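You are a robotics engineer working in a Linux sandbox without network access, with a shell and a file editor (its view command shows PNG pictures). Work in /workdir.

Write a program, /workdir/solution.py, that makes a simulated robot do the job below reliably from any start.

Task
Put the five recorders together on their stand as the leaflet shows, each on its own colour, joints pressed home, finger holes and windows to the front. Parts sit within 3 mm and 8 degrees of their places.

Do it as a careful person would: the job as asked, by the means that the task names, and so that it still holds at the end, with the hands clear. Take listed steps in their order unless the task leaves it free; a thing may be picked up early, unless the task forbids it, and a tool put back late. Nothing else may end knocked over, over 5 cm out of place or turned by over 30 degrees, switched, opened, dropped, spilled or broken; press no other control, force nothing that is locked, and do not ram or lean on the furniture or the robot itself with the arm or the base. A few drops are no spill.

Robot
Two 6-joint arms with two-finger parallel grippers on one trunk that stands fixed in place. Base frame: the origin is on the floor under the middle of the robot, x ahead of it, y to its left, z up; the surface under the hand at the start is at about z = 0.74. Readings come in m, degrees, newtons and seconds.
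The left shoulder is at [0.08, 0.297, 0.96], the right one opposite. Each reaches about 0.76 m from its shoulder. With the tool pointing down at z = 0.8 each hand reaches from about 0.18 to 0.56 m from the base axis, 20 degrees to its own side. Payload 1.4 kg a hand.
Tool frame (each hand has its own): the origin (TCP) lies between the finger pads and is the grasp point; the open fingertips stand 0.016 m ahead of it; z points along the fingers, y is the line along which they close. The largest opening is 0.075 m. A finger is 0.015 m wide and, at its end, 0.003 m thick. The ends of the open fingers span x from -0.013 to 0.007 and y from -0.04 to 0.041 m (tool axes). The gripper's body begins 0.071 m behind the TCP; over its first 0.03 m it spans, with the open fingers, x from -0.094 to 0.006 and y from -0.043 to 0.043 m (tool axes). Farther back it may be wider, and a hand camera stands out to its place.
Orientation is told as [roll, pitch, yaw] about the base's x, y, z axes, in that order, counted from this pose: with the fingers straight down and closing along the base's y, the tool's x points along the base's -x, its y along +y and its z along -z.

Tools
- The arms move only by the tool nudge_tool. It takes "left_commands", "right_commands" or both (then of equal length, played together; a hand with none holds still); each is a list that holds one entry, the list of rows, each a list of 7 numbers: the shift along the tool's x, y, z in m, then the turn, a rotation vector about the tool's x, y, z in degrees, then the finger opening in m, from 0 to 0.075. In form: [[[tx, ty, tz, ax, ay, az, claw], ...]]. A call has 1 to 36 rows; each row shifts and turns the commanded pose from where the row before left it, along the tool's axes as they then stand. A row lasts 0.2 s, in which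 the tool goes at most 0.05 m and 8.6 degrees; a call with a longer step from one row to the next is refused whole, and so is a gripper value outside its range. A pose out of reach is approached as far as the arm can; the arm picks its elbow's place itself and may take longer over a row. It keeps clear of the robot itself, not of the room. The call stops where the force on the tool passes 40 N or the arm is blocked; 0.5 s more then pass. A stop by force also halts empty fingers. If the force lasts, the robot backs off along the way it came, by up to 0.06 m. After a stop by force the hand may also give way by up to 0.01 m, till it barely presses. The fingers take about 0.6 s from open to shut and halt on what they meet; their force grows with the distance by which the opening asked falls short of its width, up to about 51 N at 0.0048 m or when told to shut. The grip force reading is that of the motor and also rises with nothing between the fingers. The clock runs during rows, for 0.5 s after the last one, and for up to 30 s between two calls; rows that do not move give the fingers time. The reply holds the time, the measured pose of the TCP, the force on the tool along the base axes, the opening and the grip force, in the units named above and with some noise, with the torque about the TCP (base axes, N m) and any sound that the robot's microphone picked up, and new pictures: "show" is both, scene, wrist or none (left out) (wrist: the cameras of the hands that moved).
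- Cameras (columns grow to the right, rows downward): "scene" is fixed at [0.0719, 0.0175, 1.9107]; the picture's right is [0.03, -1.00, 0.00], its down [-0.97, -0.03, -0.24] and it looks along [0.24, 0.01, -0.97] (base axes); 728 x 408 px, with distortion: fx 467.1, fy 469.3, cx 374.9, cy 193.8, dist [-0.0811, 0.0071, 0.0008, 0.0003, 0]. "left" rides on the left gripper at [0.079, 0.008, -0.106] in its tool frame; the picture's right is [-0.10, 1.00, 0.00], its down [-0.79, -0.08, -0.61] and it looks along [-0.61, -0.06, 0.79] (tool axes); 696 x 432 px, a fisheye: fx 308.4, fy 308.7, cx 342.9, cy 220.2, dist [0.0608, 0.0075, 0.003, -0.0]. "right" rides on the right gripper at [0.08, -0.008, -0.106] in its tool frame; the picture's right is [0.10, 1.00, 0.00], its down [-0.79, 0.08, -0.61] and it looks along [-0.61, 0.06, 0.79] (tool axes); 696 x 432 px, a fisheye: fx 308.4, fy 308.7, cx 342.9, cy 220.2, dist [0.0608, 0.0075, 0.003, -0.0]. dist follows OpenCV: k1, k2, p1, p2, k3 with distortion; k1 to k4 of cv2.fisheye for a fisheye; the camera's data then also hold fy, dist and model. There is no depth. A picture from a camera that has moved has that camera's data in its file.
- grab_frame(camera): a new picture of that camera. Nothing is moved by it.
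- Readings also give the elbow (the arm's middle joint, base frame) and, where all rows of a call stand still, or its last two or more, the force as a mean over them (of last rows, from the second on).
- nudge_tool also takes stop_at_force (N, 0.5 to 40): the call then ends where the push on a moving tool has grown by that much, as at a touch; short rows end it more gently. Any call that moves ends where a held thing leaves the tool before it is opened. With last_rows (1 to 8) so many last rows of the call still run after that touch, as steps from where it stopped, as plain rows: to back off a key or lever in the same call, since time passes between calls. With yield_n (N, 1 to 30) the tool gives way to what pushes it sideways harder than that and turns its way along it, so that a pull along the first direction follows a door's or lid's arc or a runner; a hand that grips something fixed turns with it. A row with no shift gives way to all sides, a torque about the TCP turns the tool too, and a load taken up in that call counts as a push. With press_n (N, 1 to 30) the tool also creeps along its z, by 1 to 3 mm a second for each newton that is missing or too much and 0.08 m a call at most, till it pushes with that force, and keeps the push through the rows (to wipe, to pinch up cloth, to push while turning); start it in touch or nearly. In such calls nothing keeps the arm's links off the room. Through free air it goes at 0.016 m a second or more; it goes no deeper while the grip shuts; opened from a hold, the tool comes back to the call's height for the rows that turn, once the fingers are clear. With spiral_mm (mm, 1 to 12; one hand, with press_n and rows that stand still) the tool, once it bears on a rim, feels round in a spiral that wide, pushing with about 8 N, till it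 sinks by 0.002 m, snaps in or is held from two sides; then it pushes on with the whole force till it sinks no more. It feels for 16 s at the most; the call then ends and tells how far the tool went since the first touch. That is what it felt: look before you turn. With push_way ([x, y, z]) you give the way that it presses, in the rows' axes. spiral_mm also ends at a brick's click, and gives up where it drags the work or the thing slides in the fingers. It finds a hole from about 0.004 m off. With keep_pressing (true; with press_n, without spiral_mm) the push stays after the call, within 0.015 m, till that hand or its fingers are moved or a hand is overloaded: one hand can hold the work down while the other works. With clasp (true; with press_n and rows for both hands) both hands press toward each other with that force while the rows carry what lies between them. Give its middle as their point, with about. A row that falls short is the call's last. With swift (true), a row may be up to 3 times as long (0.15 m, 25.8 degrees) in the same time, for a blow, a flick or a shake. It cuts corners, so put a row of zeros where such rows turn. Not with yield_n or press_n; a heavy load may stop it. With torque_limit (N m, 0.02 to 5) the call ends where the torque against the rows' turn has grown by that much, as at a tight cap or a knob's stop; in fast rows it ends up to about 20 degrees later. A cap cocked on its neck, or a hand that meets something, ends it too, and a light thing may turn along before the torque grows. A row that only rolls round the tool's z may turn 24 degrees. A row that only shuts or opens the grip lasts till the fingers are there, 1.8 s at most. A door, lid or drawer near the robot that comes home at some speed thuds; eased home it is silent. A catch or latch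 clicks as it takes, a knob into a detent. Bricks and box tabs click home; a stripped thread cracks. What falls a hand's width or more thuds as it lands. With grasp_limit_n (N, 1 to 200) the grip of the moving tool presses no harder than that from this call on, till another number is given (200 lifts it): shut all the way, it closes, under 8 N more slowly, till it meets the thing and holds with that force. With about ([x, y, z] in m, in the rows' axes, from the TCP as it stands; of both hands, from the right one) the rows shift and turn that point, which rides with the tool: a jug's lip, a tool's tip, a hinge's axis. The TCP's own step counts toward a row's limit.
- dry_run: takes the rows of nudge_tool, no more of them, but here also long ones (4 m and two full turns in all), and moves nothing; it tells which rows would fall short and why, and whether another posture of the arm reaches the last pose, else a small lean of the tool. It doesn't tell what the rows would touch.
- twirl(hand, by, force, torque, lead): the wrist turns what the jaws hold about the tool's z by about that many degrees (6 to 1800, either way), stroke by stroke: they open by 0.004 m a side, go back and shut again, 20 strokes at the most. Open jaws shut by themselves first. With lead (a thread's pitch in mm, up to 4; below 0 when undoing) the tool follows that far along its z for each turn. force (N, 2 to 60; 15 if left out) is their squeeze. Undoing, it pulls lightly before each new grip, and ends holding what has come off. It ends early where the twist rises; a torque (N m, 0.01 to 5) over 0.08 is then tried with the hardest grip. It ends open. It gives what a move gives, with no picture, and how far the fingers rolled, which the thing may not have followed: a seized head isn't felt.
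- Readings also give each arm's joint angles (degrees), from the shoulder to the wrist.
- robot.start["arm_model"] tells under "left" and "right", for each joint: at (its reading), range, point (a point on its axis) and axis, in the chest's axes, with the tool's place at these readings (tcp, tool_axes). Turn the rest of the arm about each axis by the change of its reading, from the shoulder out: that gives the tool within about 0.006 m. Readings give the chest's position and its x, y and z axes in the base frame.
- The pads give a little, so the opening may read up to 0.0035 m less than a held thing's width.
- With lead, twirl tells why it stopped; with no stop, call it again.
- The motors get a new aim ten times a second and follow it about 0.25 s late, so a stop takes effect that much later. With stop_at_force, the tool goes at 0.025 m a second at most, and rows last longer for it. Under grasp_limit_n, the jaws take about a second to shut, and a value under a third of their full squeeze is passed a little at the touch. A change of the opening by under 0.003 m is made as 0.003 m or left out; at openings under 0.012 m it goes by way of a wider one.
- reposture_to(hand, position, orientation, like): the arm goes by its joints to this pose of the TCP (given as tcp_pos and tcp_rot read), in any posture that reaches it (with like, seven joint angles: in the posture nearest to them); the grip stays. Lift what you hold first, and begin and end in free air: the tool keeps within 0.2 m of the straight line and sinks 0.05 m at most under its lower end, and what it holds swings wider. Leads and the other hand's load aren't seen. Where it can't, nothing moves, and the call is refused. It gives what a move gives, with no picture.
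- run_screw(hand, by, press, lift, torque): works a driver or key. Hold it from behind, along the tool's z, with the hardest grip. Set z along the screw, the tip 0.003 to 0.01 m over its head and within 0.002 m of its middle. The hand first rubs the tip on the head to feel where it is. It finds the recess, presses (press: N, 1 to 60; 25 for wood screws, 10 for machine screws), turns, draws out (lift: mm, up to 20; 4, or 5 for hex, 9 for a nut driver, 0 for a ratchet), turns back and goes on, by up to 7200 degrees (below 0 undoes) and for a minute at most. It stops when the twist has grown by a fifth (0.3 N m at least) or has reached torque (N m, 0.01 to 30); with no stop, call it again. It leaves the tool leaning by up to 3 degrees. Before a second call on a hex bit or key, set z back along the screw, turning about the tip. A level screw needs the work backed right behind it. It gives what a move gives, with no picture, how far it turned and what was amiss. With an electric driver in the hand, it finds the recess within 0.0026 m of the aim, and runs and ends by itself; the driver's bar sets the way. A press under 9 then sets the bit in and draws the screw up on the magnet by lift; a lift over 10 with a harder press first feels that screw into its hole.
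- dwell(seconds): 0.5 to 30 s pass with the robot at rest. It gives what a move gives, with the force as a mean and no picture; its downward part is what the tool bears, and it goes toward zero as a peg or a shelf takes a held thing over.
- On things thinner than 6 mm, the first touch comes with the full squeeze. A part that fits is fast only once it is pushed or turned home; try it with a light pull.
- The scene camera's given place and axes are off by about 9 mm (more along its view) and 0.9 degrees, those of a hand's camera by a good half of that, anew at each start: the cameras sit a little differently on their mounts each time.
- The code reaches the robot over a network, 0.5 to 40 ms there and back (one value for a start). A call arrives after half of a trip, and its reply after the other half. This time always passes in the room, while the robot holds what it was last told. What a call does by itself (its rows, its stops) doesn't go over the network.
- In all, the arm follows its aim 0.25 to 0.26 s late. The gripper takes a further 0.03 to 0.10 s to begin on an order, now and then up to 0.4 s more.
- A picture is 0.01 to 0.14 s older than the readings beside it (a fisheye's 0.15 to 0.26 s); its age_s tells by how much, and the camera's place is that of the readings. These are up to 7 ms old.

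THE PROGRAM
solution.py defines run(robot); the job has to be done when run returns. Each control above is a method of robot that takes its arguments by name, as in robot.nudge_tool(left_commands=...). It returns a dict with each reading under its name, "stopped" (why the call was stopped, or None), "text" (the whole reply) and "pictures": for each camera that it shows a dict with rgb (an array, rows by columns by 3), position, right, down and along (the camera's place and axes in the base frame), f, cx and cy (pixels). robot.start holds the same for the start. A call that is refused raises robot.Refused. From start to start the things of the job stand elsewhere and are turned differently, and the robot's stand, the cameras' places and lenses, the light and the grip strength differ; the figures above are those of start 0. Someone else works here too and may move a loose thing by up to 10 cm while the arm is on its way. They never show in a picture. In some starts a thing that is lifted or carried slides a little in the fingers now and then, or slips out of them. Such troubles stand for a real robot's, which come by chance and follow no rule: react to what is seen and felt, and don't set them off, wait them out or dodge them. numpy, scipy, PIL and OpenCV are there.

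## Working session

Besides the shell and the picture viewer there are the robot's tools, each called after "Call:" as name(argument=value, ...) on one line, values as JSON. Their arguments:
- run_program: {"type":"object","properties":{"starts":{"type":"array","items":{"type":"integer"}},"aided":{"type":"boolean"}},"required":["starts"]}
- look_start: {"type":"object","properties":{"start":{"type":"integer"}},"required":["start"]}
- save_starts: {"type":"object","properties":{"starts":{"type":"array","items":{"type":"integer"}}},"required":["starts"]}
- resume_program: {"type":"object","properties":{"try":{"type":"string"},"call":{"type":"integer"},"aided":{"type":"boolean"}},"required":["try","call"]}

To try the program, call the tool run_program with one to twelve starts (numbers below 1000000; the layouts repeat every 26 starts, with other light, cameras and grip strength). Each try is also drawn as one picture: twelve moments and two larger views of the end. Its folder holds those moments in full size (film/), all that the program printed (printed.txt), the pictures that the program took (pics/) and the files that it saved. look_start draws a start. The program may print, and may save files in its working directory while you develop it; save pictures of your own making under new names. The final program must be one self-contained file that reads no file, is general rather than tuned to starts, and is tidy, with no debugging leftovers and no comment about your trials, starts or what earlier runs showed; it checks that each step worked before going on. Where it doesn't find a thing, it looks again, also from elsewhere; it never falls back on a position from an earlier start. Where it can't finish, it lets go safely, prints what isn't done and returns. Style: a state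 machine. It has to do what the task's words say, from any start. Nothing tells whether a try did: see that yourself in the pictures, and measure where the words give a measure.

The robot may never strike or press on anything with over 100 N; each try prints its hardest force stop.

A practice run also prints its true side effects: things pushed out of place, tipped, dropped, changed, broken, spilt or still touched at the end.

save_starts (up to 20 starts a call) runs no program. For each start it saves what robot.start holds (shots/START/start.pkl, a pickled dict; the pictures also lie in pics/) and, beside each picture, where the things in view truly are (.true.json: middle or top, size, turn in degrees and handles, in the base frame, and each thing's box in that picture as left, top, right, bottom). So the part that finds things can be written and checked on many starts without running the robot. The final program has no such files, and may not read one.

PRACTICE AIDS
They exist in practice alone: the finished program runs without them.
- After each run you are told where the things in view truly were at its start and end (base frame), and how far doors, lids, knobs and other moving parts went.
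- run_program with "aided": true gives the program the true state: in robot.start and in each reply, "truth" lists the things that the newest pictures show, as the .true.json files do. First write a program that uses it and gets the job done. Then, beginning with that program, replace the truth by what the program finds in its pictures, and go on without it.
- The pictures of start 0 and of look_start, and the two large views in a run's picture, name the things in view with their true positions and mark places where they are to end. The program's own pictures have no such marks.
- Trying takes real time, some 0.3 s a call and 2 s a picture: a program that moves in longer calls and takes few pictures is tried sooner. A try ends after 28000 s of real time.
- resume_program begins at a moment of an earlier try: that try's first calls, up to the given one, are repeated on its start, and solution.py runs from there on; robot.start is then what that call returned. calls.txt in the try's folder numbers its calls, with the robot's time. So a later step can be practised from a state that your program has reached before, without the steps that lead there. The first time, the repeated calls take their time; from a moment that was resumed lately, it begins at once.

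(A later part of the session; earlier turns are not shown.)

Call:
run_program(starts=[156,157,158,159,160,161,162,163,164,165])

```text
start 156: the program ran to its end; ended at 1598 s after 694 calls; force stops 0; side effects: none; picture: runs/042_start156/film.png
truly, at the start (base frame, m): red recorder foot middle [0.559, 0.145, 0.765], turned -79.0 degrees; cream recorder foot middle [0.329, -0.451, 0.773], turned 69.0 degrees; brown recorder foot middle [0.582, -0.168, 0.773], turned 125.0 degrees; blue recorder foot middle [0.235, 0.277, 0.773], turned 35.0 degrees; green recorder foot middle [0.248, -0.316, 0.765], turned -128.0 degrees; red recorder body middle [0.376, -0.283, 0.817], turned -46.0 degrees; red recorder head middle [0.258, 0.206, 0.753], turned 20.0 degrees; cream recorder body middle [0.419, -0.218, 0.835], turned -83.0 degrees; cream recorder head middle [0.46, 0.338, 0.755], turned 111.0 degrees; brown recorder body middle [0.487, -0.329, 0.835], turned -38.0 degrees; brown recorder head middle [0.317, 0.098, 0.755], turned 82.0 degrees; blue recorder body middle [0.453, -0.274, 0.835], turned -68.0 degrees; blue recorder head middle [0.504, 0.53, 0.755], turned 74.0 degrees; green recorder body middle [0.411, -0.339, 0.817], turned -30.0 degrees; green recorder head middle [0.309, 0.391, 0.753], turned -79.0 degrees; drying board middle [0.423, -0.292, 0.762], turned -58.0 degrees
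truly, at the end (base frame, m): red recorder foot middle [0.45, 0.198, 0.789], turned -92.0 degrees; cream recorder foot middle [0.45, 0.124, 0.797], turned -88.0 degrees; brown recorder foot middle [0.45, 0.05, 0.797], turned -91.0 degrees; blue recorder foot middle [0.449, -0.024, 0.797], turned -93.0 degrees; green recorder foot middle [0.45, -0.098, 0.789], turned -92.0 degrees; red recorder body middle [0.45, 0.198, 0.866], turned -92.0 degrees; red recorder head middle [0.45, 0.198, 0.961], turned -90.0 degrees; cream recorder body middle [0.45, 0.124, 0.896], turned -89.0 degrees; cream recorder head middle [0.45, 0.124, 1.019], turned -91.0 degrees; brown recorder body middle [0.45, 0.05, 0.896], turned -90.0 degrees; brown recorder head middle [0.45, 0.05, 1.019], turned -91.0 degrees; blue recorder body middle [0.449, -0.024, 0.896], turned -93.0 degrees; blue recorder head middle [0.45, -0.024, 1.019], turned -91.0 degrees; green recorder body middle [0.45, -0.098, 0.866], turned -89.0 degrees; green recorder head middle [0.45, -0.099, 0.961], turned -89.0 degrees; drying board middle [0.423, -0.292, 0.762], turned -58.0 degrees
grasp (red foot): the hand doesn't get there

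start 157: the program ran to its end; ended at 1528 s after 656 calls; force stops 0; side effects: none; picture: runs/042_start157/film.png
truly, at the start (base frame, m): red recorder foot middle [0.356, 0.115, 0.765], turned -21.0 degrees; cream recorder foot middle [0.334, -0.017, 0.773], turned -27.0 degrees; brown recorder foot middle [0.327, -0.277, 0.773], turned -156.0 degrees; blue recorder foot middle [0.661, 0.348, 0.773], turned 21.0 degrees; green recorder foot middle [0.673, -0.341, 0.765], turned 173.0 degrees; red recorder body middle [0.423, -0.27, 0.817], turned -94.0 degrees; red recorder head middle [0.317, 0.224, 0.753], turned 140.0 degrees; cream recorder body middle [0.499, -0.258, 0.835], turned -131.0 degrees; cream recorder head middle [0.318, 0.471, 0.755], turned 107.0 degrees; brown recorder body middle [0.463, -0.383, 0.835], turned -86.0 degrees; brown recorder head middle [0.291, 0.092, 0.755], turned 96.0 degrees; blue recorder body middle [0.481, -0.321, 0.835], turned -116.0 degrees; blue recorder head middle [0.531, 0.263, 0.755], turned -166.0 degrees; green recorder body middle [0.405, -0.333, 0.817], turned -78.0 degrees; green recorder head middle [0.428, 0.39, 0.753], turned -35.0 degrees; drying board middle [0.448, -0.311, 0.762], turned -106.0 degrees
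truly, at the end (base frame, m): red recorder foot middle [0.45, 0.147, 0.789], turned -89.0 degrees; cream recorder foot middle [0.45, 0.074, 0.797], turned -88.0 degrees; brown recorder foot middle [0.45, 0.0, 0.797], turned -93.0 degrees; blue recorder foot middle [0.45, -0.074, 0.797], turned -91.0 degrees; green recorder foot middle [0.45, -0.148, 0.789], turned -90.0 degrees; red recorder body middle [0.45, 0.147, 0.866], turned -90.0 degrees; red recorder head middle [0.45, 0.147, 0.96], turned -90.0 degrees; cream recorder body middle [0.45, 0.074, 0.896], turned -88.0 degrees; cream recorder head middle [0.45, 0.074, 1.019], turned -91.0 degrees; brown recorder body middle [0.45, 0.0, 0.896], turned -92.0 degrees; brown recorder head middle [0.45, 0.0, 1.019], turned -93.0 degrees; blue recorder body middle [0.45, -0.074, 0.896], turned -88.0 degrees; blue recorder head middle [0.45, -0.074, 1.019], turned -88.0 degrees; green recorder body middle [0.45, -0.148, 0.866], turned -91.0 degrees; green recorder head middle [0.45, -0.148, 0.961], turned -90.0 degrees; drying board middle [0.448, -0.311, 0.762], turned -106.0 degrees

start 158: the program ran to its end; ended at 1623 s after 697 calls; force stops 0; side effects: none; picture: runs/042_start158/film.png
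truly, at the start (base frame, m): red recorder foot middle [0.378, 0.267, 0.765], turned 65.0 degrees; cream recorder foot middle [0.406, -0.1, 0.773], turned 129.0 degrees; brown recorder foot middle [0.341, -0.223, 0.773], turned -65.0 degrees; blue recorder foot middle [0.421, 0.514, 0.773], turned 52.0 degrees; green recorder foot middle [0.358, -0.328, 0.765], turned 58.0 degrees; red recorder body middle [0.558, -0.319, 0.817], turned -86.0 degrees; red recorder head middle [0.41, 0.374, 0.753], turned 153.0 degrees; cream recorder body middle [0.632, -0.297, 0.835], turned -123.0 degrees; cream recorder head middle [0.509, 0.269, 0.755], turned 145.0 degrees; brown recorder body middle [0.614, -0.425, 0.835], turned -78.0 degrees; brown recorder head middle [0.343, 0.045, 0.755], turned 149.0 degrees; blue recorder body middle [0.623, -0.361, 0.835], turned -108.0 degrees; blue recorder head middle [0.33, 0.251, 0.755], turned 83.0 degrees; green recorder body middle [0.549, -0.384, 0.817], turned -70.0 degrees; green recorder head middle [0.375, 0.148, 0.753], turned -156.0 degrees; recorder stand middle [0.5, 0.0, 0.773], turned -90.0 degrees
truly, at the end (base frame, m): red recorder foot middle [0.5, 0.148, 0.789], turned -90.0 degrees; cream recorder foot middle [0.501, 0.074, 0.797], turned -88.0 degrees; brown recorder foot middle [0.501, 0.0, 0.797], turned -89.0 degrees; blue recorder foot middle [0.5, -0.074, 0.797], turned -90.0 degrees; green recorder foot middle [0.5, -0.148, 0.789], turned -93.0 degrees; red recorder body middle [0.5, 0.148, 0.866], turned -90.0 degrees; red recorder head middle [0.5, 0.148, 0.961], turned -90.0 degrees; cream recorder body middle [0.501, 0.074, 0.896], turned -88.0 degrees; cream recorder head middle [0.501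, 0.074, 1.019], turned -90.0 degrees; brown recorder body middle [0.501, 0.0, 0.896], turned -89.0 degrees; brown recorder head middle [0.501, 0.0, 1.019], turned -91.0 degrees; blue recorder body middle [0.5, -0.074, 0.896], turned -90.0 degrees; blue recorder head middle [0.5, -0.074, 1.019], turned -90.0 degrees; green recorder body middle [0.5, -0.148, 0.866], turned -91.0 degrees; green recorder head middle [0.5, -0.148, 0.96], turned -90.0 degrees
insert (brown foot): it doesn't slide on
insert (blue head): it has missed the tenon
insert (blue head): it has missed the tenon

start 159: the program ran to its end; ended at 1590 s after 694 calls; force stops 0; side effects: none; picture: runs/042_start159/film.png
truly, at the start (base frame, m): red recorder foot middle [0.429, 0.344, 0.765], turned 152.0 degrees; cream recorder foot middle [0.56, -0.092, 0.773], turned -28.0 degrees; brown recorder foot middle [0.336, -0.391, 0.773], turned 23.0 degrees; blue recorder foot middle [0.26, 0.343, 0.773], turned -3.0 degrees; green recorder foot middle [0.321, -0.109, 0.765], turned 147.0 degrees; red recorder body middle [0.419, -0.286, 0.817], turned -68.0 degrees; red recorder head middle [0.326, 0.017, 0.753], turned 146.0 degrees; cream recorder body middle [0.483, -0.243, 0.835], turned -105.0 degrees; cream recorder head middle [0.545, 0.021, 0.755], turned 82.0 degrees; brown recorder body middle [0.505, -0.371, 0.835], turned -60.0 degrees; brown recorder head middle [0.542, 0.235, 0.755], turned 86.0 degrees; blue recorder body middle [0.494, -0.307, 0.835], turned -90.0 degrees; blue recorder head middle [0.373, 0.456, 0.755], turned -58.0 degrees; green recorder body middle [0.431, -0.351, 0.817], turned -52.0 degrees; green recorder head middle [0.29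, 0.187, 0.753], turned -128.0 degrees; drying board middle [0.459, -0.313, 0.762], turned -80.0 degrees
truly, at the end (base frame, m): red recorder foot middle [0.451, 0.147, 0.789], turned -88.0 degrees; cream recorder foot middle [0.45, 0.074, 0.797], turned -89.0 degrees; brown recorder foot middle [0.451, 0.0, 0.797], turned -89.0 degrees; blue recorder foot middle [0.45, -0.074, 0.797], turned -89.0 degrees; green recorder foot middle [0.45, -0.148, 0.789], turned -85.0 degrees; red recorder body middle [0.451, 0.147, 0.866], turned -89.0 degrees; red recorder head middle [0.451, 0.147, 0.961], turned -89.0 degrees; cream recorder body middle [0.45, 0.074, 0.896], turned -89.0 degrees; cream recorder head middle [0.45, 0.074, 1.019], turned -89.0 degrees; brown recorder body middle [0.451, 0.0, 0.896], turned -90.0 degrees; brown recorder head middle [0.451, 0.0, 1.019], turned -90.0 degrees; blue recorder body middle [0.45, -0.074, 0.896], turned -91.0 degrees; blue recorder head middle [0.45, -0.075, 1.019], turned -90.0 degrees; green recorder body middle [0.45, -0.148, 0.866], turned -87.0 degrees; green recorder head middle [0.451, -0.148, 0.961], turned -86.0 degrees; drying board middle [0.459, -0.313, 0.762], turned -80.0 degrees

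start 160: the program ran to its end; ended at 1618 s after 681 calls; force stops 0; side effects: none; picture: runs/042_start160/film.png
truly, at the start (base frame, m): red recorder foot middle [0.453, 0.246, 0.765], turned 81.0 degrees; cream recorder foot middle [0.308, -0.521, 0.773], turned 9.0 degrees; brown recorder foot middle [0.244, -0.375, 0.773], turned 92.0 degrees; blue recorder foot middle [0.276, -0.066, 0.773], turned 105.0 degrees; green recorder foot middle [0.286, -0.194, 0.765], turned -142.0 degrees; red recorder body middle [0.334, -0.338, 0.817], turned -91.0 degrees; red recorder head middle [0.28, 0.332, 0.753], turned -63.0 degrees; cream recorder body middle [0.409, -0.323, 0.835], turned -128.0 degrees; cream recorder head middle [0.396, 0.318, 0.755], turned -10.0 degrees; brown recorder body middle [0.38, -0.449, 0.835], turned -83.0 degrees; brown recorder head middle [0.515, 0.306, 0.755], turned -94.0 degrees; blue recorder body middle [0.395, -0.386, 0.835], turned -113.0 degrees; blue recorder head middle [0.604, 0.168, 0.755], turned 104.0 degrees; green recorder body middle [0.319, -0.402, 0.817], turned -75.0 degrees; green recorder head middle [0.431, 0.425, 0.753], turned 95.0 degrees; drying board middle [0.361, -0.378, 0.762], turned -103.0 degrees
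truly, at the end (base frame, m): red recorder foot middle [0.451, 0.098, 0.789], turned -88.0 degrees; cream recorder foot middle [0.45, 0.024, 0.797], turned -91.0 degrees; brown recorder foot middle [0.45, -0.05, 0.797], turned -86.0 degrees; blue recorder foot middle [0.45, -0.124, 0.797], turned -89.0 degrees; green recorder foot middle [0.449, -0.198, 0.789], turned -92.0 degrees; red recorder body middle [0.451, 0.098, 0.866], turned -89.0 degrees; red recorder head middle [0.451, 0.098, 0.961], turned -90.0 degrees; cream recorder body middle [0.45, 0.024, 0.896], turned -91.0 degrees; cream recorder head middle [0.45, 0.024, 1.019], turned -90.0 degrees; brown recorder body middle [0.45, -0.05, 0.896], turned -88.0 degrees; brown recorder head middle [0.45, -0.05, 1.019], turned -88.0 degrees; blue recorder body middle [0.45, -0.124, 0.896], turned -90.0 degrees; blue recorder head middle [0.45, -0.124, 1.019], turned -91.0 degrees; green recorder body middle [0.449, -0.198, 0.866], turned -92.0 degrees; green recorder head middle [0.45, -0.198, 0.961], turned -89.0 degrees; drying board middle [0.361, -0.378, 0.762], turned -103.0 degrees

start 161: the program ran to its end; ended at 1881 s after 817 calls; force stops 0; side effects: none; picture: runs/042_start161/film.png
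truly, at the start (base frame, m): red recorder foot middle [0.582, 0.446, 0.765], turned -75.0 degrees; cream recorder foot middle [0.665, -0.27, 0.773], turned 71.0 degrees; brown recorder foot middle [0.386, -0.458, 0.773], turned -74.0 degrees; blue recorder foot middle [0.403, 0.479, 0.773], turned 13.0 degrees; green recorder foot middle [0.284, -0.263, 0.765], turned 35.0 degrees; red recorder body middle [0.488, -0.249, 0.817], turned -91.0 degrees; red recorder head middle [0.371, 0.124, 0.753], turned -156.0 degrees; cream recorder body middle [0.564, -0.234, 0.835], turned -128.0 degrees; cream recorder head middle [0.606, 0.34, 0.755], turned -120.0 degrees; brown recorder body middle [0.533, -0.361, 0.835], turned -83.0 degrees; brown recorder head middle [0.491, 0.536, 0.755], turned -94.0 degrees; blue recorder body middle [0.548, -0.297, 0.835], turned -113.0 degrees; blue recorder head middle [0.487, 0.332, 0.755], turned 120.0 degrees; green recorder body middle [0.473, -0.313, 0.817], turned -75.0 degrees; green recorder head middle [0.321, 0.204, 0.753], turned -41.0 degrees; drying board middle [0.514, -0.289, 0.762], turned -103.0 degrees
truly, at the end (base frame, m): red recorder foot middle [0.5, 0.198, 0.789], turned -90.0 degrees; cream recorder foot middle [0.5, 0.124, 0.797], turned -89.0 degrees; brown recorder foot middle [0.5, 0.05, 0.797], turned -92.0 degrees; blue recorder foot middle [0.5, -0.025, 0.797], turned -87.0 degrees; green recorder foot middle [0.5, -0.098, 0.789], turned -90.0 degrees; red recorder body middle [0.5, 0.198, 0.866], turned -90.0 degrees; red recorder head middle [0.5, 0.198, 0.96], turned -93.0 degrees; cream recorder body middle [0.5, 0.124, 0.896], turned -92.0 degrees; cream recorder head middle [0.5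, 0.124, 1.019], turned -89.0 degrees; brown recorder body middle [0.5, 0.05, 0.896], turned -91.0 degrees; brown recorder head middle [0.5, 0.05, 1.019], turned -92.0 degrees; blue recorder body middle [0.5, -0.025, 0.896], turned -88.0 degrees; blue recorder head middle [0.5, -0.025, 1.019], turned -90.0 degrees; green recorder body middle [0.5, -0.098, 0.866], turned -89.0 degrees; green recorder head middle [0.5, -0.098, 0.96], turned -88.0 degrees
insert (blue body): it doesn't slide on
transport (brown head): stopped in row 36 (left hand): the held thing left the tool; the commanded pose is now the measured one
locate (brown head): the left arm has no free way back

start 162: the program ran to its end; ended at 1451 s after 624 calls; force stops 0; side effects: none; picture: runs/042_start162/film.png
truly, at the start (base frame, m): red recorder foot middle [0.41, 0.088, 0.765], turned -86.0 degrees; cream recorder foot middle [0.322, 0.054, 0.773], turned 46.0 degrees; brown recorder foot middle [0.356, -0.229, 0.773], turned 27.0 degrees; blue recorder foot middle [0.609, 0.354, 0.773], turned -98.0 degrees; green recorder foot middle [0.372, -0.548, 0.765], turned -140.0 degrees; red recorder body middle [0.489, -0.384, 0.817], turned -59.0 degrees; red recorder head middle [0.382, 0.337, 0.753], turned 77.0 degrees; cream recorder body middle [0.545, -0.332, 0.835], turned -96.0 degrees; cream recorder head middle [0.402, -0.076, 0.755], turned -110.0 degrees; brown recorder body middle [0.587, -0.455, 0.835], turned -51.0 degrees; brown recorder head middle [0.586, 0.204, 0.755], turned 168.0 degrees; blue recorder body middle [0.566, -0.393, 0.835], turned -81.0 degrees; blue recorder head middle [0.507, 0.482, 0.755], turned -137.0 degrees; green recorder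 body middle [0.511, -0.447, 0.817], turned -43.0 degrees; green recorder head middle [0.752, 0.359, 0.753], turned 150.0 degrees; drying board middle [0.533, -0.404, 0.762], turned -71.0 degrees
truly, at the end (base frame, m): red recorder foot middle [0.5, 0.098, 0.789], turned -90.0 degrees; cream recorder foot middle [0.5, 0.024, 0.797], turned -89.0 degrees; brown recorder foot middle [0.499, -0.05, 0.797], turned -90.0 degrees; blue recorder foot middle [0.5, -0.124, 0.797], turned -91.0 degrees; green recorder foot middle [0.499, -0.198, 0.789], turned -89.0 degrees; red recorder body middle [0.5, 0.098, 0.866], turned -90.0 degrees; red recorder head middle [0.5, 0.098, 0.961], turned -91.0 degrees; cream recorder body middle [0.5, 0.024, 0.896], turned -89.0 degrees; cream recorder head middle [0.5, 0.024, 1.019], turned -87.0 degrees; brown recorder body middle [0.499, -0.05, 0.896], turned -92.0 degrees; brown recorder head middle [0.499, -0.05, 1.019], turned -93.0 degrees; blue recorder body middle [0.5, -0.124, 0.896], turned -90.0 degrees; blue recorder head middle [0.5, -0.124, 1.019], turned -90.0 degrees; green recorder body middle [0.499, -0.198, 0.866], turned -89.0 degrees; green recorder head middle [0.5, -0.198, 0.961], turned -89.0 degrees

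start 163: the program ran to its end; ended at 1493 s after 644 calls; force stops 0; side effects: none; picture: runs/042_start163/film.png
truly, at the start (base frame, m): red recorder foot middle [0.564, 0.185, 0.765], turned -167.0 degrees; cream recorder foot middle [0.319, -0.384, 0.773], turned -87.0 degrees; brown recorder foot middle [0.413, -0.197, 0.773], turned -101.0 degrees; blue recorder foot middle [0.587, 0.269, 0.773], turned -102.0 degrees; green recorder foot middle [0.345, -0.092, 0.765], turned 153.0 degrees; red recorder body middle [0.576, -0.329, 0.817], turned -77.0 degrees; red recorder head middle [0.395, 0.144, 0.753], turned 138.0 degrees; cream recorder body middle [0.646, -0.297, 0.835], turned -114.0 degrees; cream recorder head middle [0.403, -0.002, 0.755], turned 95.0 degrees; brown recorder body middle [0.647, -0.427, 0.835], turned -69.0 degrees; brown recorder head middle [0.33, 0.441, 0.755], turned -55.0 degrees; blue recorder body middle [0.646, -0.362, 0.835], turned -99.0 degrees; blue recorder head middle [0.489, 0.419, 0.755], turned -79.0 degrees; green recorder body middle [0.577, -0.395, 0.817], turned -61.0 degrees; green recorder head middle [0.361, 0.246, 0.753], turned -27.0 degrees; recorder stand middle [0.5, -0.05, 0.773], turned -90.0 degrees
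truly, at the end (base frame, m): red recorder foot middle [0.5, 0.098, 0.789], turned -90.0 degrees; cream recorder foot middle [0.5, 0.024, 0.797], turned -88.0 degrees; brown recorder foot middle [0.5, -0.05, 0.797], turned -89.0 degrees; blue recorder foot middle [0.501, -0.124, 0.797], turned -90.0 degrees; green recorder foot middle [0.499, -0.198, 0.789], turned -91.0 degrees; red recorder body middle [0.5, 0.098, 0.866], turned -90.0 degrees; red recorder head middle [0.5, 0.098, 0.961], turned -92.0 degrees; cream recorder body middle [0.5, 0.024, 0.896], turned -89.0 degrees; cream recorder head middle [0.5, 0.024, 1.019], turned -90.0 degrees; brown recorder body middle [0.5, -0.05, 0.896], turned -90.0 degrees; brown recorder head middle [0.5, -0.05, 1.019], turned -89.0 degrees; blue recorder body middle [0.501, -0.124, 0.896], turned -90.0 degrees; blue recorder head middle [0.501, -0.124, 1.019], turned -91.0 degrees; green recorder body middle [0.499, -0.198, 0.866], turned -91.0 degrees; green recorder head middle [0.499, -0.198, 0.96], turned -93.0 degrees
align (blue head): it doesn't come into line

start 164: the program ran to its end; ended at 1599 s after 678 calls; force stops 0; side effects: none; picture: runs/042_start164/film.png
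truly, at the start (base frame, m): red recorder foot middle [0.29, 0.125, 0.765], turned 113.0 degrees; cream recorder foot middle [0.625, -0.501, 0.773], turned 169.0 degrees; brown recorder foot middle [0.312, -0.171, 0.773], turned 106.0 degrees; blue recorder foot middle [0.371, -0.011, 0.773], turned -53.0 degrees; green recorder foot middle [0.313, -0.343, 0.765], turned 72.0 degrees; red recorder body middle [0.499, -0.282, 0.817], turned -88.0 degrees; red recorder head middle [0.515, 0.494, 0.753], turned -27.0 degrees; cream recorder body middle [0.573, -0.264, 0.835], turned -125.0 degrees; cream recorder head middle [0.508, 0.27, 0.755], turned -143.0 degrees; brown recorder body middle [0.55, -0.391, 0.835], turned -80.0 degrees; brown recorder head middle [0.615, 0.075, 0.755], turned -99.0 degrees; blue recorder body middle [0.562, -0.328, 0.835], turned -110.0 degrees; blue recorder head middle [0.312, 0.446, 0.755], turned 65.0 degrees; green recorder body middle [0.487, -0.347, 0.817], turned -72.0 degrees; green recorder head middle [0.51, 0.37, 0.753], turned -166.0 degrees; drying board middle [0.527, -0.321, 0.762], turned -100.0 degrees
truly, at the end (base frame, m): red recorder foot middle [0.5, 0.148, 0.789], turned -93.0 degrees; cream recorder foot middle [0.5, 0.074, 0.797], turned -89.0 degrees; brown recorder foot middle [0.5, -0.001, 0.797], turned -86.0 degrees; blue recorder foot middle [0.501, -0.074, 0.797], turned -90.0 degrees; green recorder foot middle [0.501, -0.148, 0.789], turned -90.0 degrees; red recorder body middle [0.5, 0.148, 0.866], turned -90.0 degrees; red recorder head middle [0.5, 0.148, 0.961], turned -92.0 degrees; cream recorder body middle [0.5, 0.074, 0.896], turned -93.0 degrees; cream recorder head middle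 [0.5, 0.074, 1.019], turned -92.0 degrees; brown recorder body middle [0.5, -0.001, 0.896], turned -88.0 degrees; brown recorder head middle [0.5, 0.0, 1.019], turned -89.0 degrees; blue recorder body middle [0.501, -0.074, 0.896], turned -91.0 degrees; blue recorder head middle [0.501, -0.074, 1.019], turned -92.0 degrees; green recorder body middle [0.501, -0.148, 0.866], turned -90.0 degrees; green recorder head middle [0.501, -0.148, 0.961], turned -90.0 degrees

start 165: the program ran to its end; ended at 1726 s after 740 calls; force stops 0; side effects: none; picture: runs/042_start165/film.png
truly, at the start (base frame, m): red recorder foot middle [0.49, 0.451, 0.765], turned 74.0 degrees; cream recorder foot middle [0.244, -0.066, 0.773], turned -14.0 degrees; brown recorder foot middle [0.254, -0.127, 0.773], turned -110.0 degrees; blue recorder foot middle [0.53, 0.219, 0.773], turned 161.0 degrees; green recorder foot middle [0.336, -0.48, 0.765], turned 70.0 degrees; red recorder body middle [0.323, -0.296, 0.817], turned -88.0 degrees; red recorder head middle [0.383, 0.457, 0.753], turned 66.0 degrees; cream recorder body middle [0.397, -0.277, 0.835], turned -125.0 degrees; cream recorder head middle [0.461, 0.346, 0.755], turned 102.0 degrees; brown recorder body middle [0.375, -0.405, 0.835], turned -80.0 degrees; brown recorder head middle [0.528, 0.08, 0.755], turned 142.0 degrees; blue recorder body middle [0.386, -0.341, 0.835], turned -110.0 degrees; blue recorder head middle [0.213, 0.276, 0.755], turned -82.0 degrees; green recorder body middle [0.311, -0.361, 0.817], turned -72.0 degrees; green recorder head middle [0.284, 0.06, 0.753], turned 106.0 degrees; drying board middle [0.352, -0.335, 0.762], turned -100.0 degrees
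truly, at the end (base frame, m): red recorder foot middle [0.4, 0.147, 0.789], turned -90.0 degrees; cream recorder foot middle [0.4, 0.074, 0.797], turned -88.0 degrees; brown recorder foot middle [0.4, 0.0, 0.797], turned -91.0 degrees; blue recorder foot middle [0.401, -0.074, 0.797], turned -90.0 degrees; green recorder foot middle [0.4, -0.148, 0.789], turned -93.0 degrees; red recorder body middle [0.4, 0.147, 0.866], turned -91.0 degrees; red recorder head middle [0.4, 0.147, 0.961], turned -91.0 degrees; cream recorder body middle [0.4, 0.074, 0.896], turned -88.0 degrees; cream recorder head middle [0.4, 0.074, 1.019], turned -87.0 degrees; brown recorder body middle [0.4, 0.0, 0.896], turned -92.0 degrees; brown recorder head middle [0.4, 0.0, 1.019], turned -93.0 degrees; blue recorder body middle [0.401, -0.074, 0.896], turned -89.0 degrees; blue recorder head middle [0.401, -0.074, 1.019], turned -91.0 degrees; green recorder body middle [0.4, -0.148, 0.866], turned -92.0 degrees; green recorder head middle [0.401, -0.148, 0.961], turned -92.0 degrees; drying board middle [0.351, -0.335, 0.762], turned -100.0 degrees
insert (blue body): it doesn't slide on
insert (blue body): it doesn't slide on
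grasp (cream head): the hand doesn't get there
```

View /workdir/runs/042_start161/film.png

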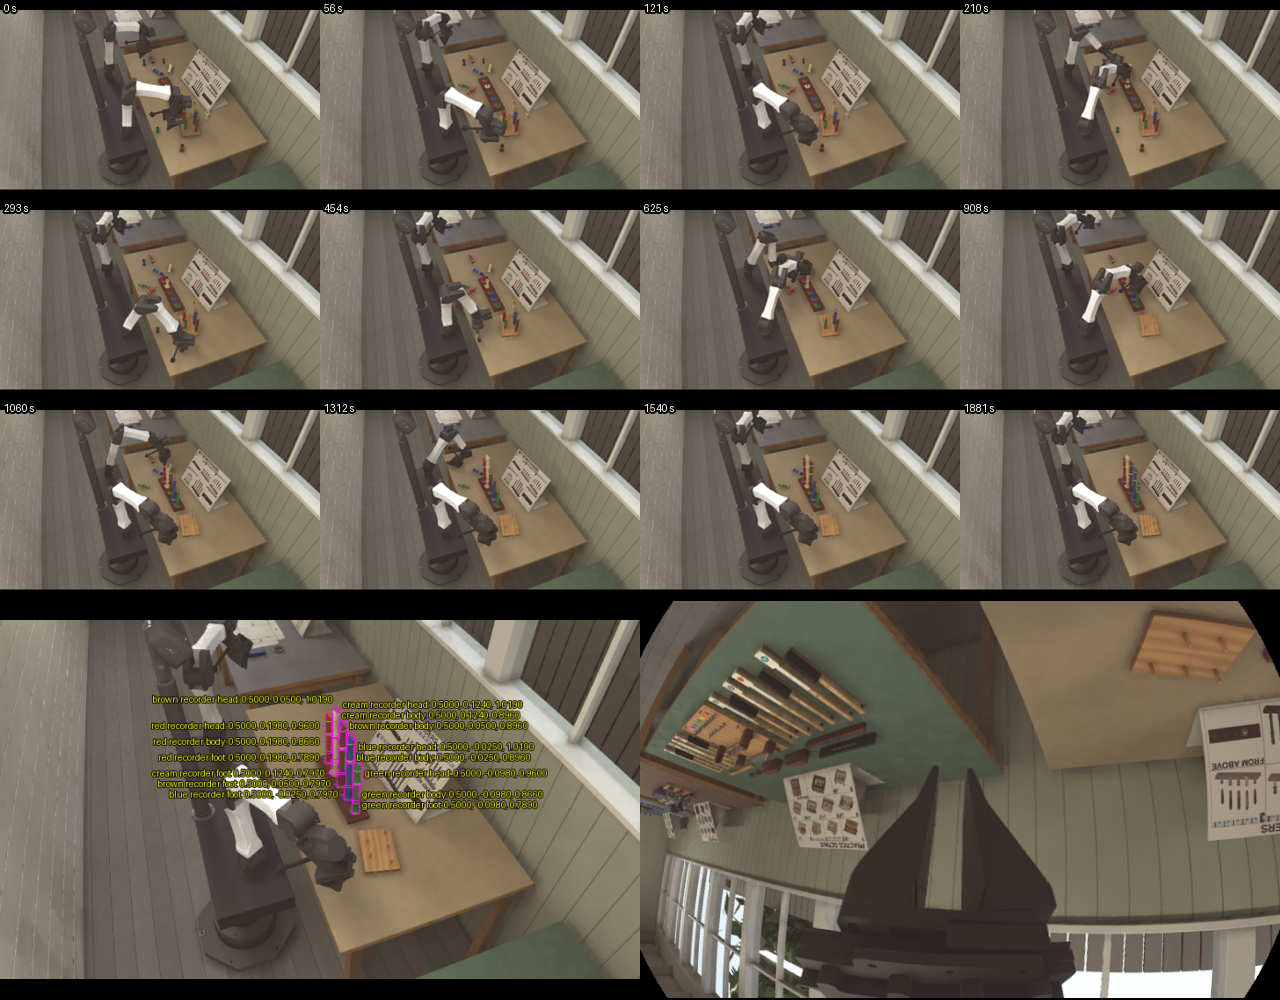

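```bash
cd /workdir; cp solution.py dev/solution_042.py; for d in runs/042_*; do echo $d $(grep -c . $d/calls.txt) snaps $(grep -ci snap $d/calls.txt) thud $(grep -ci thud $d/calls.txt); done; head -c 600 runs/042_start161/calls.txt; ls runs/042_start161
```

```text
runs/042_start156 694 snaps 0 thud 0
runs/042_start157 656 snaps 0 thud 0
runs/042_start158 697 snaps 0 thud 0
runs/042_start159 694 snaps 0 thud 0
runs/042_start160 681 snaps 0 thud 0
runs/042_start161 817 snaps 0 thud 0
runs/042_start162 624 snaps 0 thud 0
runs/042_start163 644 snaps 0 thud 0
runs/042_start164 678 snaps 0 thud 0
runs/042_start165 738 snaps 0 thud 0
1 3.6 s nudge_tool
2 4.3 s reposture_to
3 5.0 s reposture_to
4 5.8 s nudge_tool
5 8.1 s nudge_tool
6 8.8 s nudge_tool
7 12.4 s nudge_tool
8 13.1 s nudge_tool
9 15.9 s nudge_tool
10 16.6 s nudge_tool
11 19.6 s nudge_tool
12 20.3 s nudge_tool
13 22.8 s nudge_tool
14 23.5 s nudge_tool
15 28.1 s nudge_tool
16 28.8 s nudge_tool
17 33.4 s nudge_tool
18 34.1 s nudge_tool
19 36.7 s nudge_tool
20 37.4 s nudge_tool
21 40.4 s nudge_tool
22 41.1 s nudge_tool
23 43.8 s nudge_tool
24 44.5 s nudge_tool
25 48.1 s nudge_tool
26 48.8 s nudge_tool
27 51.2 s nudge_tool
28 51.9 s nudge_tool
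29 56.0 s nudge_tool
30calls.txt
film
film.png
pics
printed.txt
solution.py
```

```bash
cd /workdir && rm -rf runs/042_*/pics runs/042_*/film; md5sum solution.py
```

```text
7de1af4d1fcdb13d0045a883fe6c60f5  solution.py
```

Call:
run_program(starts=[166,167,168,169,170,171,172,173])

```text
start 166: the program ran to its end; ended at 1664 s after 681 calls; force stops 0; side effects: none; picture: runs/043_start166/film.png
truly, at the start (base frame, m): red recorder foot middle [0.292, 0.289, 0.765], turned 145.0 degrees; cream recorder foot middle [0.598, -0.333, 0.773], turned 26.0 degrees; brown recorder foot middle [0.539, -0.135, 0.773], turned 178.0 degrees; blue recorder foot middle [0.3, 0.4, 0.773], turned 88.0 degrees; green recorder foot middle [0.316, -0.369, 0.765], turned 133.0 degrees; red recorder body middle [0.397, -0.226, 0.817], turned -74.0 degrees; red recorder head middle [0.391, 0.298, 0.753], turned 119.0 degrees; cream recorder body middle [0.465, -0.189, 0.835], turned -111.0 degrees; cream recorder head middle [0.66, 0.262, 0.755], turned -18.0 degrees; brown recorder body middle [0.473, -0.319, 0.835], turned -66.0 degrees; brown recorder head middle [0.656, 0.445, 0.755], turned -58.0 degrees; blue recorder body middle [0.469, -0.254, 0.835], turned -96.0 degrees; blue recorder head middle [0.447, 0.468, 0.755], turned -138.0 degrees; green recorder body middle [0.401, -0.292, 0.817], turned -58.0 degrees; green recorder head middle [0.616, 0.119, 0.753], turned -29.0 degrees; drying board middle [0.434, -0.257, 0.762], turned -86.0 degrees
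truly, at the end (base frame, m): red recorder foot middle [0.5, 0.248, 0.789], turned -89.0 degrees; cream recorder foot middle [0.499, 0.174, 0.797], turned -88.0 degrees; brown recorder foot middle [0.5, 0.1, 0.797], turned -89.0 degrees; blue recorder foot middle [0.5, 0.026, 0.797], turned -89.0 degrees; green recorder foot middle [0.5, -0.048, 0.789], turned -90.0 degrees; red recorder body middle [0.5, 0.248, 0.866], turned -89.0 degrees; red recorder head middle [0.5, 0.248, 0.96], turned -90.0 degrees; cream recorder body middle [0.499, 0.174, 0.896], turned -88.0 degrees; cream recorder head middle [0.499, 0.174, 1.019], turned -91.0 degrees; brown recorder body middle [0.5, 0.1, 0.896], turned -90.0 degrees; brown recorder head middle [0.5, 0.1, 1.019], turned -91.0 degrees; blue recorder body middle [0.5, 0.026, 0.896], turned -91.0 degrees; blue recorder head middle [0.5, 0.025, 1.019], turned -92.0 degrees; green recorder body middle [0.5, -0.048, 0.866], turned -92.0 degrees; green recorder head middle [0.5, -0.048, 0.96], turned -90.0 degrees

start 167: the program ran to its end; ended at 1695 s after 741 calls; force stops 0; side effects: none; picture: runs/043_start167/film.png
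truly, at the start (base frame, m): red recorder foot middle [0.351, -0.073, 0.765], turned 24.0 degrees; cream recorder foot middle [0.336, -0.255, 0.773], turned -122.0 degrees; brown recorder foot middle [0.421, -0.372, 0.773], turned -112.0 degrees; blue recorder foot middle [0.375, 0.103, 0.773], turned -32.0 degrees; green recorder foot middle [0.288, -0.375, 0.765], turned 71.0 degrees; red recorder body middle [0.504, -0.354, 0.817], turned -73.0 degrees; red recorder head middle [0.292, 0.028, 0.753], turned 180.0 degrees; cream recorder body middle [0.571, -0.316, 0.835], turned -110.0 degrees; cream recorder head middle [0.405, 0.29, 0.755], turned -52.0 degrees; brown recorder body middle [0.582, -0.446, 0.835], turned -65.0 degrees; brown recorder head middle [0.641, 0.024, 0.755], turned 76.0 degrees; blue recorder body middle [0.577, -0.381, 0.835], turned -95.0 degrees; blue recorder head middle [0.682, 0.447, 0.755], turned 12.0 degrees; green recorder body middle [0.51, -0.419, 0.817], turned -57.0 degrees; green recorder head middle [0.298, 0.327, 0.753], turned -88.0 degrees; recorder stand middle [0.5, -0.05, 0.773], turned -90.0 degrees
truly, at the end (base frame, m): red recorder foot middle [0.501, 0.098, 0.789], turned -91.0 degrees; cream recorder foot middle [0.5, 0.023, 0.797], turned -88.0 degrees; brown recorder foot middle [0.5, -0.051, 0.797], turned -89.0 degrees; blue recorder foot middle [0.5, -0.124, 0.797], turned -90.0 degrees; green recorder foot middle [0.5, -0.198, 0.789], turned -89.0 degrees; red recorder body middle [0.501, 0.098, 0.866], turned -91.0 degrees; red recorder head middle [0.501, 0.098, 0.961], turned -90.0 degrees; cream recorder body middle [0.5, 0.023, 0.896], turned -90.0 degrees; cream recorder head middle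 [0.5, 0.023, 1.019], turned -90.0 degrees; brown recorder body middle [0.5, -0.051, 0.896], turned -91.0 degrees; brown recorder head middle [0.5, -0.051, 1.019], turned -90.0 degrees; blue recorder body middle [0.5, -0.124, 0.896], turned -91.0 degrees; blue recorder head middle [0.5, -0.124, 1.019], turned -91.0 degrees; green recorder body middle [0.5, -0.198, 0.866], turned -87.0 degrees; green recorder head middle [0.5, -0.198, 0.96], turned -89.0 degrees
grasp (brown body): the hand doesn't get there
transport (blue head): stopped in row 28 (left hand): the held thing left the tool; the commanded pose is now the measured one

start 168: the program ran to its end; ended at 1452 s after 625 calls; force stops 0; side effects: none; picture: runs/043_start168/film.png
truly, at the start (base frame, m): red recorder foot middle [0.306, 0.131, 0.765], turned 122.0 degrees; cream recorder foot middle [0.421, -0.461, 0.773], turned 12.0 degrees; brown recorder foot middle [0.302, -0.068, 0.773], turned 160.0 degrees; blue recorder foot middle [0.525, 0.313, 0.773], turned 59.0 degrees; green recorder foot middle [0.374, -0.293, 0.765], turned -143.0 degrees; red recorder body middle [0.472, -0.239, 0.817], turned -82.0 degrees; red recorder head middle [0.43, 0.312, 0.753], turned -8.0 degrees; cream recorder body middle [0.544, -0.212, 0.835], turned -119.0 degrees; cream recorder head middle [0.583, 0.419, 0.755], turned -68.0 degrees; brown recorder body middle [0.536, -0.341, 0.835], turned -74.0 degrees; brown recorder head middle [0.281, 0.031, 0.755], turned 117.0 degrees; blue recorder body middle [0.54, -0.276, 0.835], turned -104.0 degrees; blue recorder head middle [0.538, 0.146, 0.755], turned 52.0 degrees; green recorder body middle [0.468, -0.305, 0.817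], turned -66.0 degrees; green recorder head middle [0.363, 0.479, 0.753], turned 67.0 degrees; recorder stand middle [0.4, 0.05, 0.773], turned -90.0 degrees
truly, at the end (base frame, m): red recorder foot middle [0.4, 0.198, 0.789], turned -91.0 degrees; cream recorder foot middle [0.4, 0.123, 0.797], turned -90.0 degrees; brown recorder foot middle [0.4, 0.05, 0.797], turned -90.0 degrees; blue recorder foot middle [0.399, -0.024, 0.797], turned -89.0 degrees; green recorder foot middle [0.4, -0.098, 0.789], turned -90.0 degrees; red recorder body middle [0.4, 0.198, 0.866], turned -91.0 degrees; red recorder head middle [0.4, 0.198, 0.961], turned -89.0 degrees; cream recorder body middle [0.4, 0.123, 0.896], turned -90.0 degrees; cream recorder head middle [0.4, 0.123, 1.019], turned -91.0 degrees; brown recorder body middle [0.4, 0.05, 0.896], turned -90.0 degrees; brown recorder head middle [0.4, 0.05, 1.019], turned -90.0 degrees; blue recorder body middle [0.399, -0.024, 0.896], turned -89.0 degrees; blue recorder head middle [0.399, -0.024, 1.019], turned -89.0 degrees; green recorder body middle [0.4, -0.098, 0.866], turned -88.0 degrees; green recorder head middle [0.4, -0.099, 0.961], turned -90.0 degrees

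start 169: the program ran to its end; ended at 1572 s after 691 calls; force stops 0; side effects: none; picture: runs/043_start169/film.png
truly, at the start (base frame, m): red recorder foot middle [0.247, 0.442, 0.765], turned -104.0 degrees; cream recorder foot middle [0.267, 0.032, 0.773], turned 114.0 degrees; brown recorder foot middle [0.284, -0.102, 0.773], turned -99.0 degrees; blue recorder foot middle [0.625, 0.541, 0.773], turned 27.0 degrees; green recorder foot middle [0.434, -0.382, 0.765], turned 96.0 degrees; red recorder body middle [0.453, -0.213, 0.817], turned -68.0 degrees; red recorder head middle [0.319, 0.162, 0.753], turned -89.0 degrees; cream recorder body middle [0.517, -0.17, 0.835], turned -105.0 degrees; cream recorder head middle [0.436, 0.419, 0.755], turned -163.0 degrees; brown recorder body middle [0.539, -0.298, 0.835], turned -60.0 degrees; brown recorder head middle [0.272, 0.333, 0.755], turned -49.0 degrees; blue recorder body middle [0.528, -0.234, 0.835], turned -90.0 degrees; blue recorder head middle [0.409, 0.336, 0.755], turned -152.0 degrees; green recorder body middle [0.465, -0.278, 0.817], turned -52.0 degrees; green recorder head middle [0.489, 0.345, 0.753], turned 30.0 degrees; drying board middle [0.493, -0.24, 0.762], turned -80.0 degrees
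truly, at the end (base frame, m): red recorder foot middle [0.45, 0.248, 0.789], turned -91.0 degrees; cream recorder foot middle [0.45, 0.174, 0.797], turned -89.0 degrees; brown recorder foot middle [0.451, 0.1, 0.797], turned -87.0 degrees; blue recorder foot middle [0.451, 0.026, 0.797], turned -88.0 degrees; green recorder foot middle [0.451, -0.048, 0.789], turned -88.0 degrees; red recorder body middle [0.45, 0.248, 0.866], turned -91.0 degrees; red recorder head middle [0.45, 0.248, 0.961], turned -91.0 degrees; cream recorder body middle [0.45, 0.174, 0.896], turned -89.0 degrees; cream recorder head middle [0.45, 0.174, 1.019], turned -87.0 degrees; brown recorder body middle [0.451, 0.1, 0.896], turned -88.0 degrees; brown recorder head middle [0.45, 0.1, 1.019], turned -90.0 degrees; blue recorder body middle [0.451, 0.026, 0.896], turned -90.0 degrees; blue recorder head middle [0.45, 0.026, 1.019], turned -90.0 degrees; green recorder body middle [0.451, -0.048, 0.866], turned -88.0 degrees; green recorder head middle [0.45, -0.048, 0.961], turned -91.0 degrees
align (red foot): it isn't seen in the fingers as it should be

start 170: the program ran to its end; ended at 1716 s after 697 calls; force stops 0; side effects: none; picture: runs/043_start170/film.png
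truly, at the start (base frame, m): red recorder foot middle [0.394, 0.484, 0.765], turned 133.0 degrees; cream recorder foot middle [0.241, 0.059, 0.773], turned -118.0 degrees; brown recorder foot middle [0.448, -0.433, 0.773], turned -111.0 degrees; blue recorder foot middle [0.267, 0.25, 0.773], turned 4.0 degrees; green recorder foot middle [0.301, 0.055, 0.765], turned -98.0 degrees; red recorder body middle [0.358, -0.233, 0.817], turned -74.0 degrees; red recorder head middle [0.425, 0.577, 0.753], turned 97.0 degrees; cream recorder body middle [0.426, -0.197, 0.835], turned -111.0 degrees; cream recorder head middle [0.289, 0.429, 0.755], turned 135.0 degrees; brown recorder body middle [0.434, -0.327, 0.835], turned -66.0 degrees; brown recorder head middle [0.492, 0.01, 0.755], turned -82.0 degrees; blue recorder body middle [0.43, -0.262, 0.835], turned -96.0 degrees; blue recorder head middle [0.518, 0.426, 0.755], turned -127.0 degrees; green recorder body middle [0.362, -0.299, 0.817], turned -58.0 degrees; green recorder head middle [0.28, 0.135, 0.753], turned -156.0 degrees; drying board middle [0.395, -0.264, 0.762], turned -86.0 degrees
truly, at the end (base frame, m): red recorder foot middle [0.4, 0.197, 0.789], turned -93.0 degrees; cream recorder foot middle [0.399, 0.124, 0.797], turned -92.0 degrees; brown recorder foot middle [0.4, 0.05, 0.797], turned -91.0 degrees; blue recorder foot middle [0.399, -0.024, 0.797], turned -93.0 degrees; green recorder foot middle [0.4, -0.098, 0.789], turned -91.0 degrees; red recorder body middle [0.4, 0.197, 0.866], turned -95.0 degrees; red recorder head middle [0.425, 0.577, 0.753], turned 97.0 degrees; cream recorder body middle [0.399, 0.124, 0.896], turned -94.0 degrees; cream recorder head middle [0.399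, 0.124, 1.019], turned -91.0 degrees; brown recorder body middle [0.4, 0.05, 0.896], turned -89.0 degrees; brown recorder head middle [0.4, 0.05, 1.019], turned -92.0 degrees; blue recorder body middle [0.399, -0.024, 0.896], turned -90.0 degrees; blue recorder head middle [0.399, -0.024, 1.019], turned -90.0 degrees; green recorder body middle [0.4, -0.098, 0.866], turned -91.0 degrees; green recorder head middle [0.4, -0.098, 0.961], turned -90.0 degrees
align (brown foot): it isn't seen in the fingers as it should be
Not done: the red head is not in its place

start 171: the program ran to its end; ended at 1545 s after 650 calls; force stops 0; side effects: none; picture: runs/043_start171/film.png
truly, at the start (base frame, m): red recorder foot middle [0.594, 0.112, 0.765], turned -44.0 degrees; cream recorder foot middle [0.247, -0.322, 0.773], turned 143.0 degrees; brown recorder foot middle [0.602, -0.351, 0.773], turned 143.0 degrees; blue recorder foot middle [0.292, 0.2, 0.773], turned 27.0 degrees; green recorder foot middle [0.312, -0.069, 0.765], turned -119.0 degrees; red recorder body middle [0.343, -0.232, 0.817], turned -91.0 degrees; red recorder head middle [0.349, 0.372, 0.753], turned -74.0 degrees; cream recorder body middle [0.418, -0.216, 0.835], turned -128.0 degrees; cream recorder head middle [0.317, 0.526, 0.755], turned 169.0 degrees; brown recorder body middle [0.39, -0.343, 0.835], turned -83.0 degrees; brown recorder head middle [0.518, 0.498, 0.755], turned -117.0 degrees; blue recorder body middle [0.404, -0.28, 0.835], turned -113.0 degrees; blue recorder head middle [0.362, 0.461, 0.755], turned 174.0 degrees; green recorder body middle [0.329, -0.296, 0.817], turned -75.0 degrees; green recorder head middle [0.306, 0.118, 0.753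], turned 16.0 degrees; drying board middle [0.37, -0.272, 0.762], turned -103.0 degrees
truly, at the end (base frame, m): red recorder foot middle [0.45, 0.197, 0.789], turned -89.0 degrees; cream recorder foot middle [0.45, 0.124, 0.797], turned -89.0 degrees; brown recorder foot middle [0.45, 0.049, 0.797], turned -89.0 degrees; blue recorder foot middle [0.45, -0.024, 0.797], turned -91.0 degrees; green recorder foot middle [0.45, -0.098, 0.789], turned -92.0 degrees; red recorder body middle [0.45, 0.197, 0.866], turned -88.0 degrees; red recorder head middle [0.45, 0.197, 0.961], turned -86.0 degrees; cream recorder body middle [0.45, 0.124, 0.896], turned -89.0 degrees; cream recorder head middle [0.45, 0.124, 1.019], turned -89.0 degrees; brown recorder body middle [0.45, 0.049, 0.896], turned -90.0 degrees; brown recorder head middle [0.45, 0.049, 1.019], turned -90.0 degrees; blue recorder body middle [0.45, -0.024, 0.896], turned -91.0 degrees; blue recorder head middle [0.45, -0.024, 1.019], turned -92.0 degrees; green recorder body middle [0.45, -0.098, 0.866], turned -91.0 degrees; green recorder head middle [0.45, -0.098, 0.96], turned -92.0 degrees; drying board middle [0.37, -0.272, 0.762], turned -103.0 degrees

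start 172: the program ran to its end; ended at 2008 s after 842 calls; force stops 0; side effects: none; picture: runs/043_start172/film.png
truly, at the start (base frame, m): red recorder foot middle [0.35, -0.037, 0.765], turned -172.0 degrees; cream recorder foot middle [0.363, -0.652, 0.773], turned -174.0 degrees; brown recorder foot middle [0.581, -0.244, 0.773], turned -14.0 degrees; blue recorder foot middle [0.402, 0.358, 0.773], turned -79.0 degrees; green recorder foot middle [0.499, -0.607, 0.765], turned 40.0 degrees; red recorder body middle [0.377, -0.4, 0.817], turned -87.0 degrees; red recorder head middle [0.473, 0.171, 0.753], turned -143.0 degrees; cream recorder body middle [0.451, -0.379, 0.835], turned -124.0 degrees; cream recorder head middle [0.354, 0.096, 0.755], turned 105.0 degrees; brown recorder body middle [0.43, -0.507, 0.835], turned -79.0 degrees; brown recorder head middle [0.237, -0.071, 0.755], turned -47.0 degrees; blue recorder body middle [0.441, -0.443, 0.835], turned -109.0 degrees; blue recorder head middle [0.581, 0.009, 0.755], turned 56.0 degrees; green recorder body middle [0.366, -0.465, 0.817], turned -71.0 degrees; green recorder head middle [0.284, 0.253, 0.753], turned -66.0 degrees; drying board middle [0.406, -0.438, 0.762], turned -99.0 degrees
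truly, at the end (base frame, m): red recorder foot middle [0.45, 0.048, 0.789], turned -88.0 degrees; cream recorder foot middle [0.45, -0.026, 0.797], turned -87.0 degrees; brown recorder foot middle [0.451, -0.1, 0.797], turned -88.0 degrees; blue recorder foot middle [0.45, -0.174, 0.797], turned -90.0 degrees; green recorder foot middle [0.45, -0.248, 0.789], turned -89.0 degrees; red recorder body middle [0.45, 0.048, 0.866], turned -90.0 degrees; red recorder head middle [0.45, 0.048, 0.961], turned -90.0 degrees; cream recorder body middle [0.45, -0.026, 0.896], turned -87.0 degrees; cream recorder head middle [0.45, -0.026, 1.019], turned -89.0 degrees; brown recorder body middle [0.451, -0.1, 0.896], turned -90.0 degrees; brown recorder head middle [0.45, -0.1, 1.019], turned -91.0 degrees; blue recorder body middle [0.45, -0.174, 0.896], turned -93.0 degrees; blue recorder head middle [0.45, -0.174, 1.019], turned -91.0 degrees; green recorder body middle [0.45, -0.248, 0.866], turned -90.0 degrees; green recorder head middle [0.451, -0.249, 0.961], turned -89.0 degrees; drying board middle [0.405, -0.437, 0.762], turned -99.0 degrees
lift (brown head): stopped in row 6 (right hand): the held thing left the tool; the commanded pose is now the measured one
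grasp (brown head): right hand out of reach, approached as far as the arm can: row 2 (row 2: the arm would meet the robot's body; short by 0.007 m and 2.0 degrees)
grasp (brown head): right hand out of reach, approached as far as the arm can: row 1 (row 1: the arm would meet the robot's body; short by 0.007 m and 0.0 degrees)
grasp (brown head): right hand out of reach, approached as far as the arm can: row 1 (row 1: the arm would meet the robot's body; short by 0.007 m and 0.0 degrees)
grasp (brown head): right hand out of reach, approached as far as the arm can: row 2 (row 2: the arm would meet the robot's body; short by 0.008 m and 1.0 degrees)
transport (brown head): stopped in row 6 (right hand): the held thing left the tool; the commanded pose is now the measured one
approach (green head): there is no free way there
release (green head): left hand out of reach, approached as far as the arm can: row 5 (row 5: the arm would meet the robot's body; short by 0.008 m and 0.0 degrees)

start 173: the program ran to its end; ended at 1663 s after 724 calls; force stops 0; side effects: none; picture: runs/043_start173/film.png
truly, at the start (base frame, m): red recorder foot middle [0.366, -0.11, 0.765], turned 13.0 degrees; cream recorder foot middle [0.434, -0.206, 0.773], turned -164.0 degrees; brown recorder foot middle [0.351, -0.412, 0.773], turned -90.0 degrees; blue recorder foot middle [0.377, 0.195, 0.773], turned 25.0 degrees; green recorder foot middle [0.357, -0.172, 0.765], turned 172.0 degrees; red recorder body middle [0.51, -0.355, 0.817], turned -69.0 degrees; red recorder head middle [0.425, 0.088, 0.753], turned -133.0 degrees; cream recorder body middle [0.574, -0.313, 0.835], turned -106.0 degrees; cream recorder head middle [0.62, 0.251, 0.755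], turned -26.0 degrees; brown recorder body middle [0.594, -0.441, 0.835], turned -61.0 degrees; brown recorder head middle [0.516, 0.475, 0.755], turned -133.0 degrees; blue recorder body middle [0.584, -0.377, 0.835], turned -91.0 degrees; blue recorder head middle [0.4, 0.346, 0.755], turned -92.0 degrees; green recorder body middle [0.52, -0.42, 0.817], turned -53.0 degrees; green recorder head middle [0.386, -0.017, 0.753], turned 5.0 degrees; drying board middle [0.55, -0.382, 0.762], turned -81.0 degrees
truly, at the end (base frame, m): red recorder foot middle [0.551, 0.098, 0.789], turned -87.0 degrees; cream recorder foot middle [0.55, 0.024, 0.797], turned -89.0 degrees; brown recorder foot middle [0.55, -0.05, 0.797], turned -93.0 degrees; blue recorder foot middle [0.55, -0.124, 0.797], turned -91.0 degrees; green recorder foot middle [0.55, -0.198, 0.789], turned -87.0 degrees; red recorder body middle [0.551, 0.098, 0.866], turned -88.0 degrees; red recorder head middle [0.551, 0.098, 0.96], turned -89.0 degrees; cream recorder body middle [0.55, 0.024, 0.896], turned -91.0 degrees; cream recorder head middle [0.55, 0.024, 1.019], turned -93.0 degrees; brown recorder body middle [0.55, -0.05, 0.896], turned -93.0 degrees; brown recorder head middle [0.55, -0.05, 1.019], turned -93.0 degrees; blue recorder body middle [0.55, -0.124, 0.896], turned -91.0 degrees; blue recorder head middle [0.55, -0.124, 1.019], turned -90.0 degrees; green recorder body middle [0.55, -0.198, 0.866], turned -89.0 degrees; green recorder head middle [0.55, -0.198, 0.961], turned -89.0 degrees
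transport (brown head): stopped in row 5 (left hand): the held thing left the tool; the commanded pose is now the measured one
```

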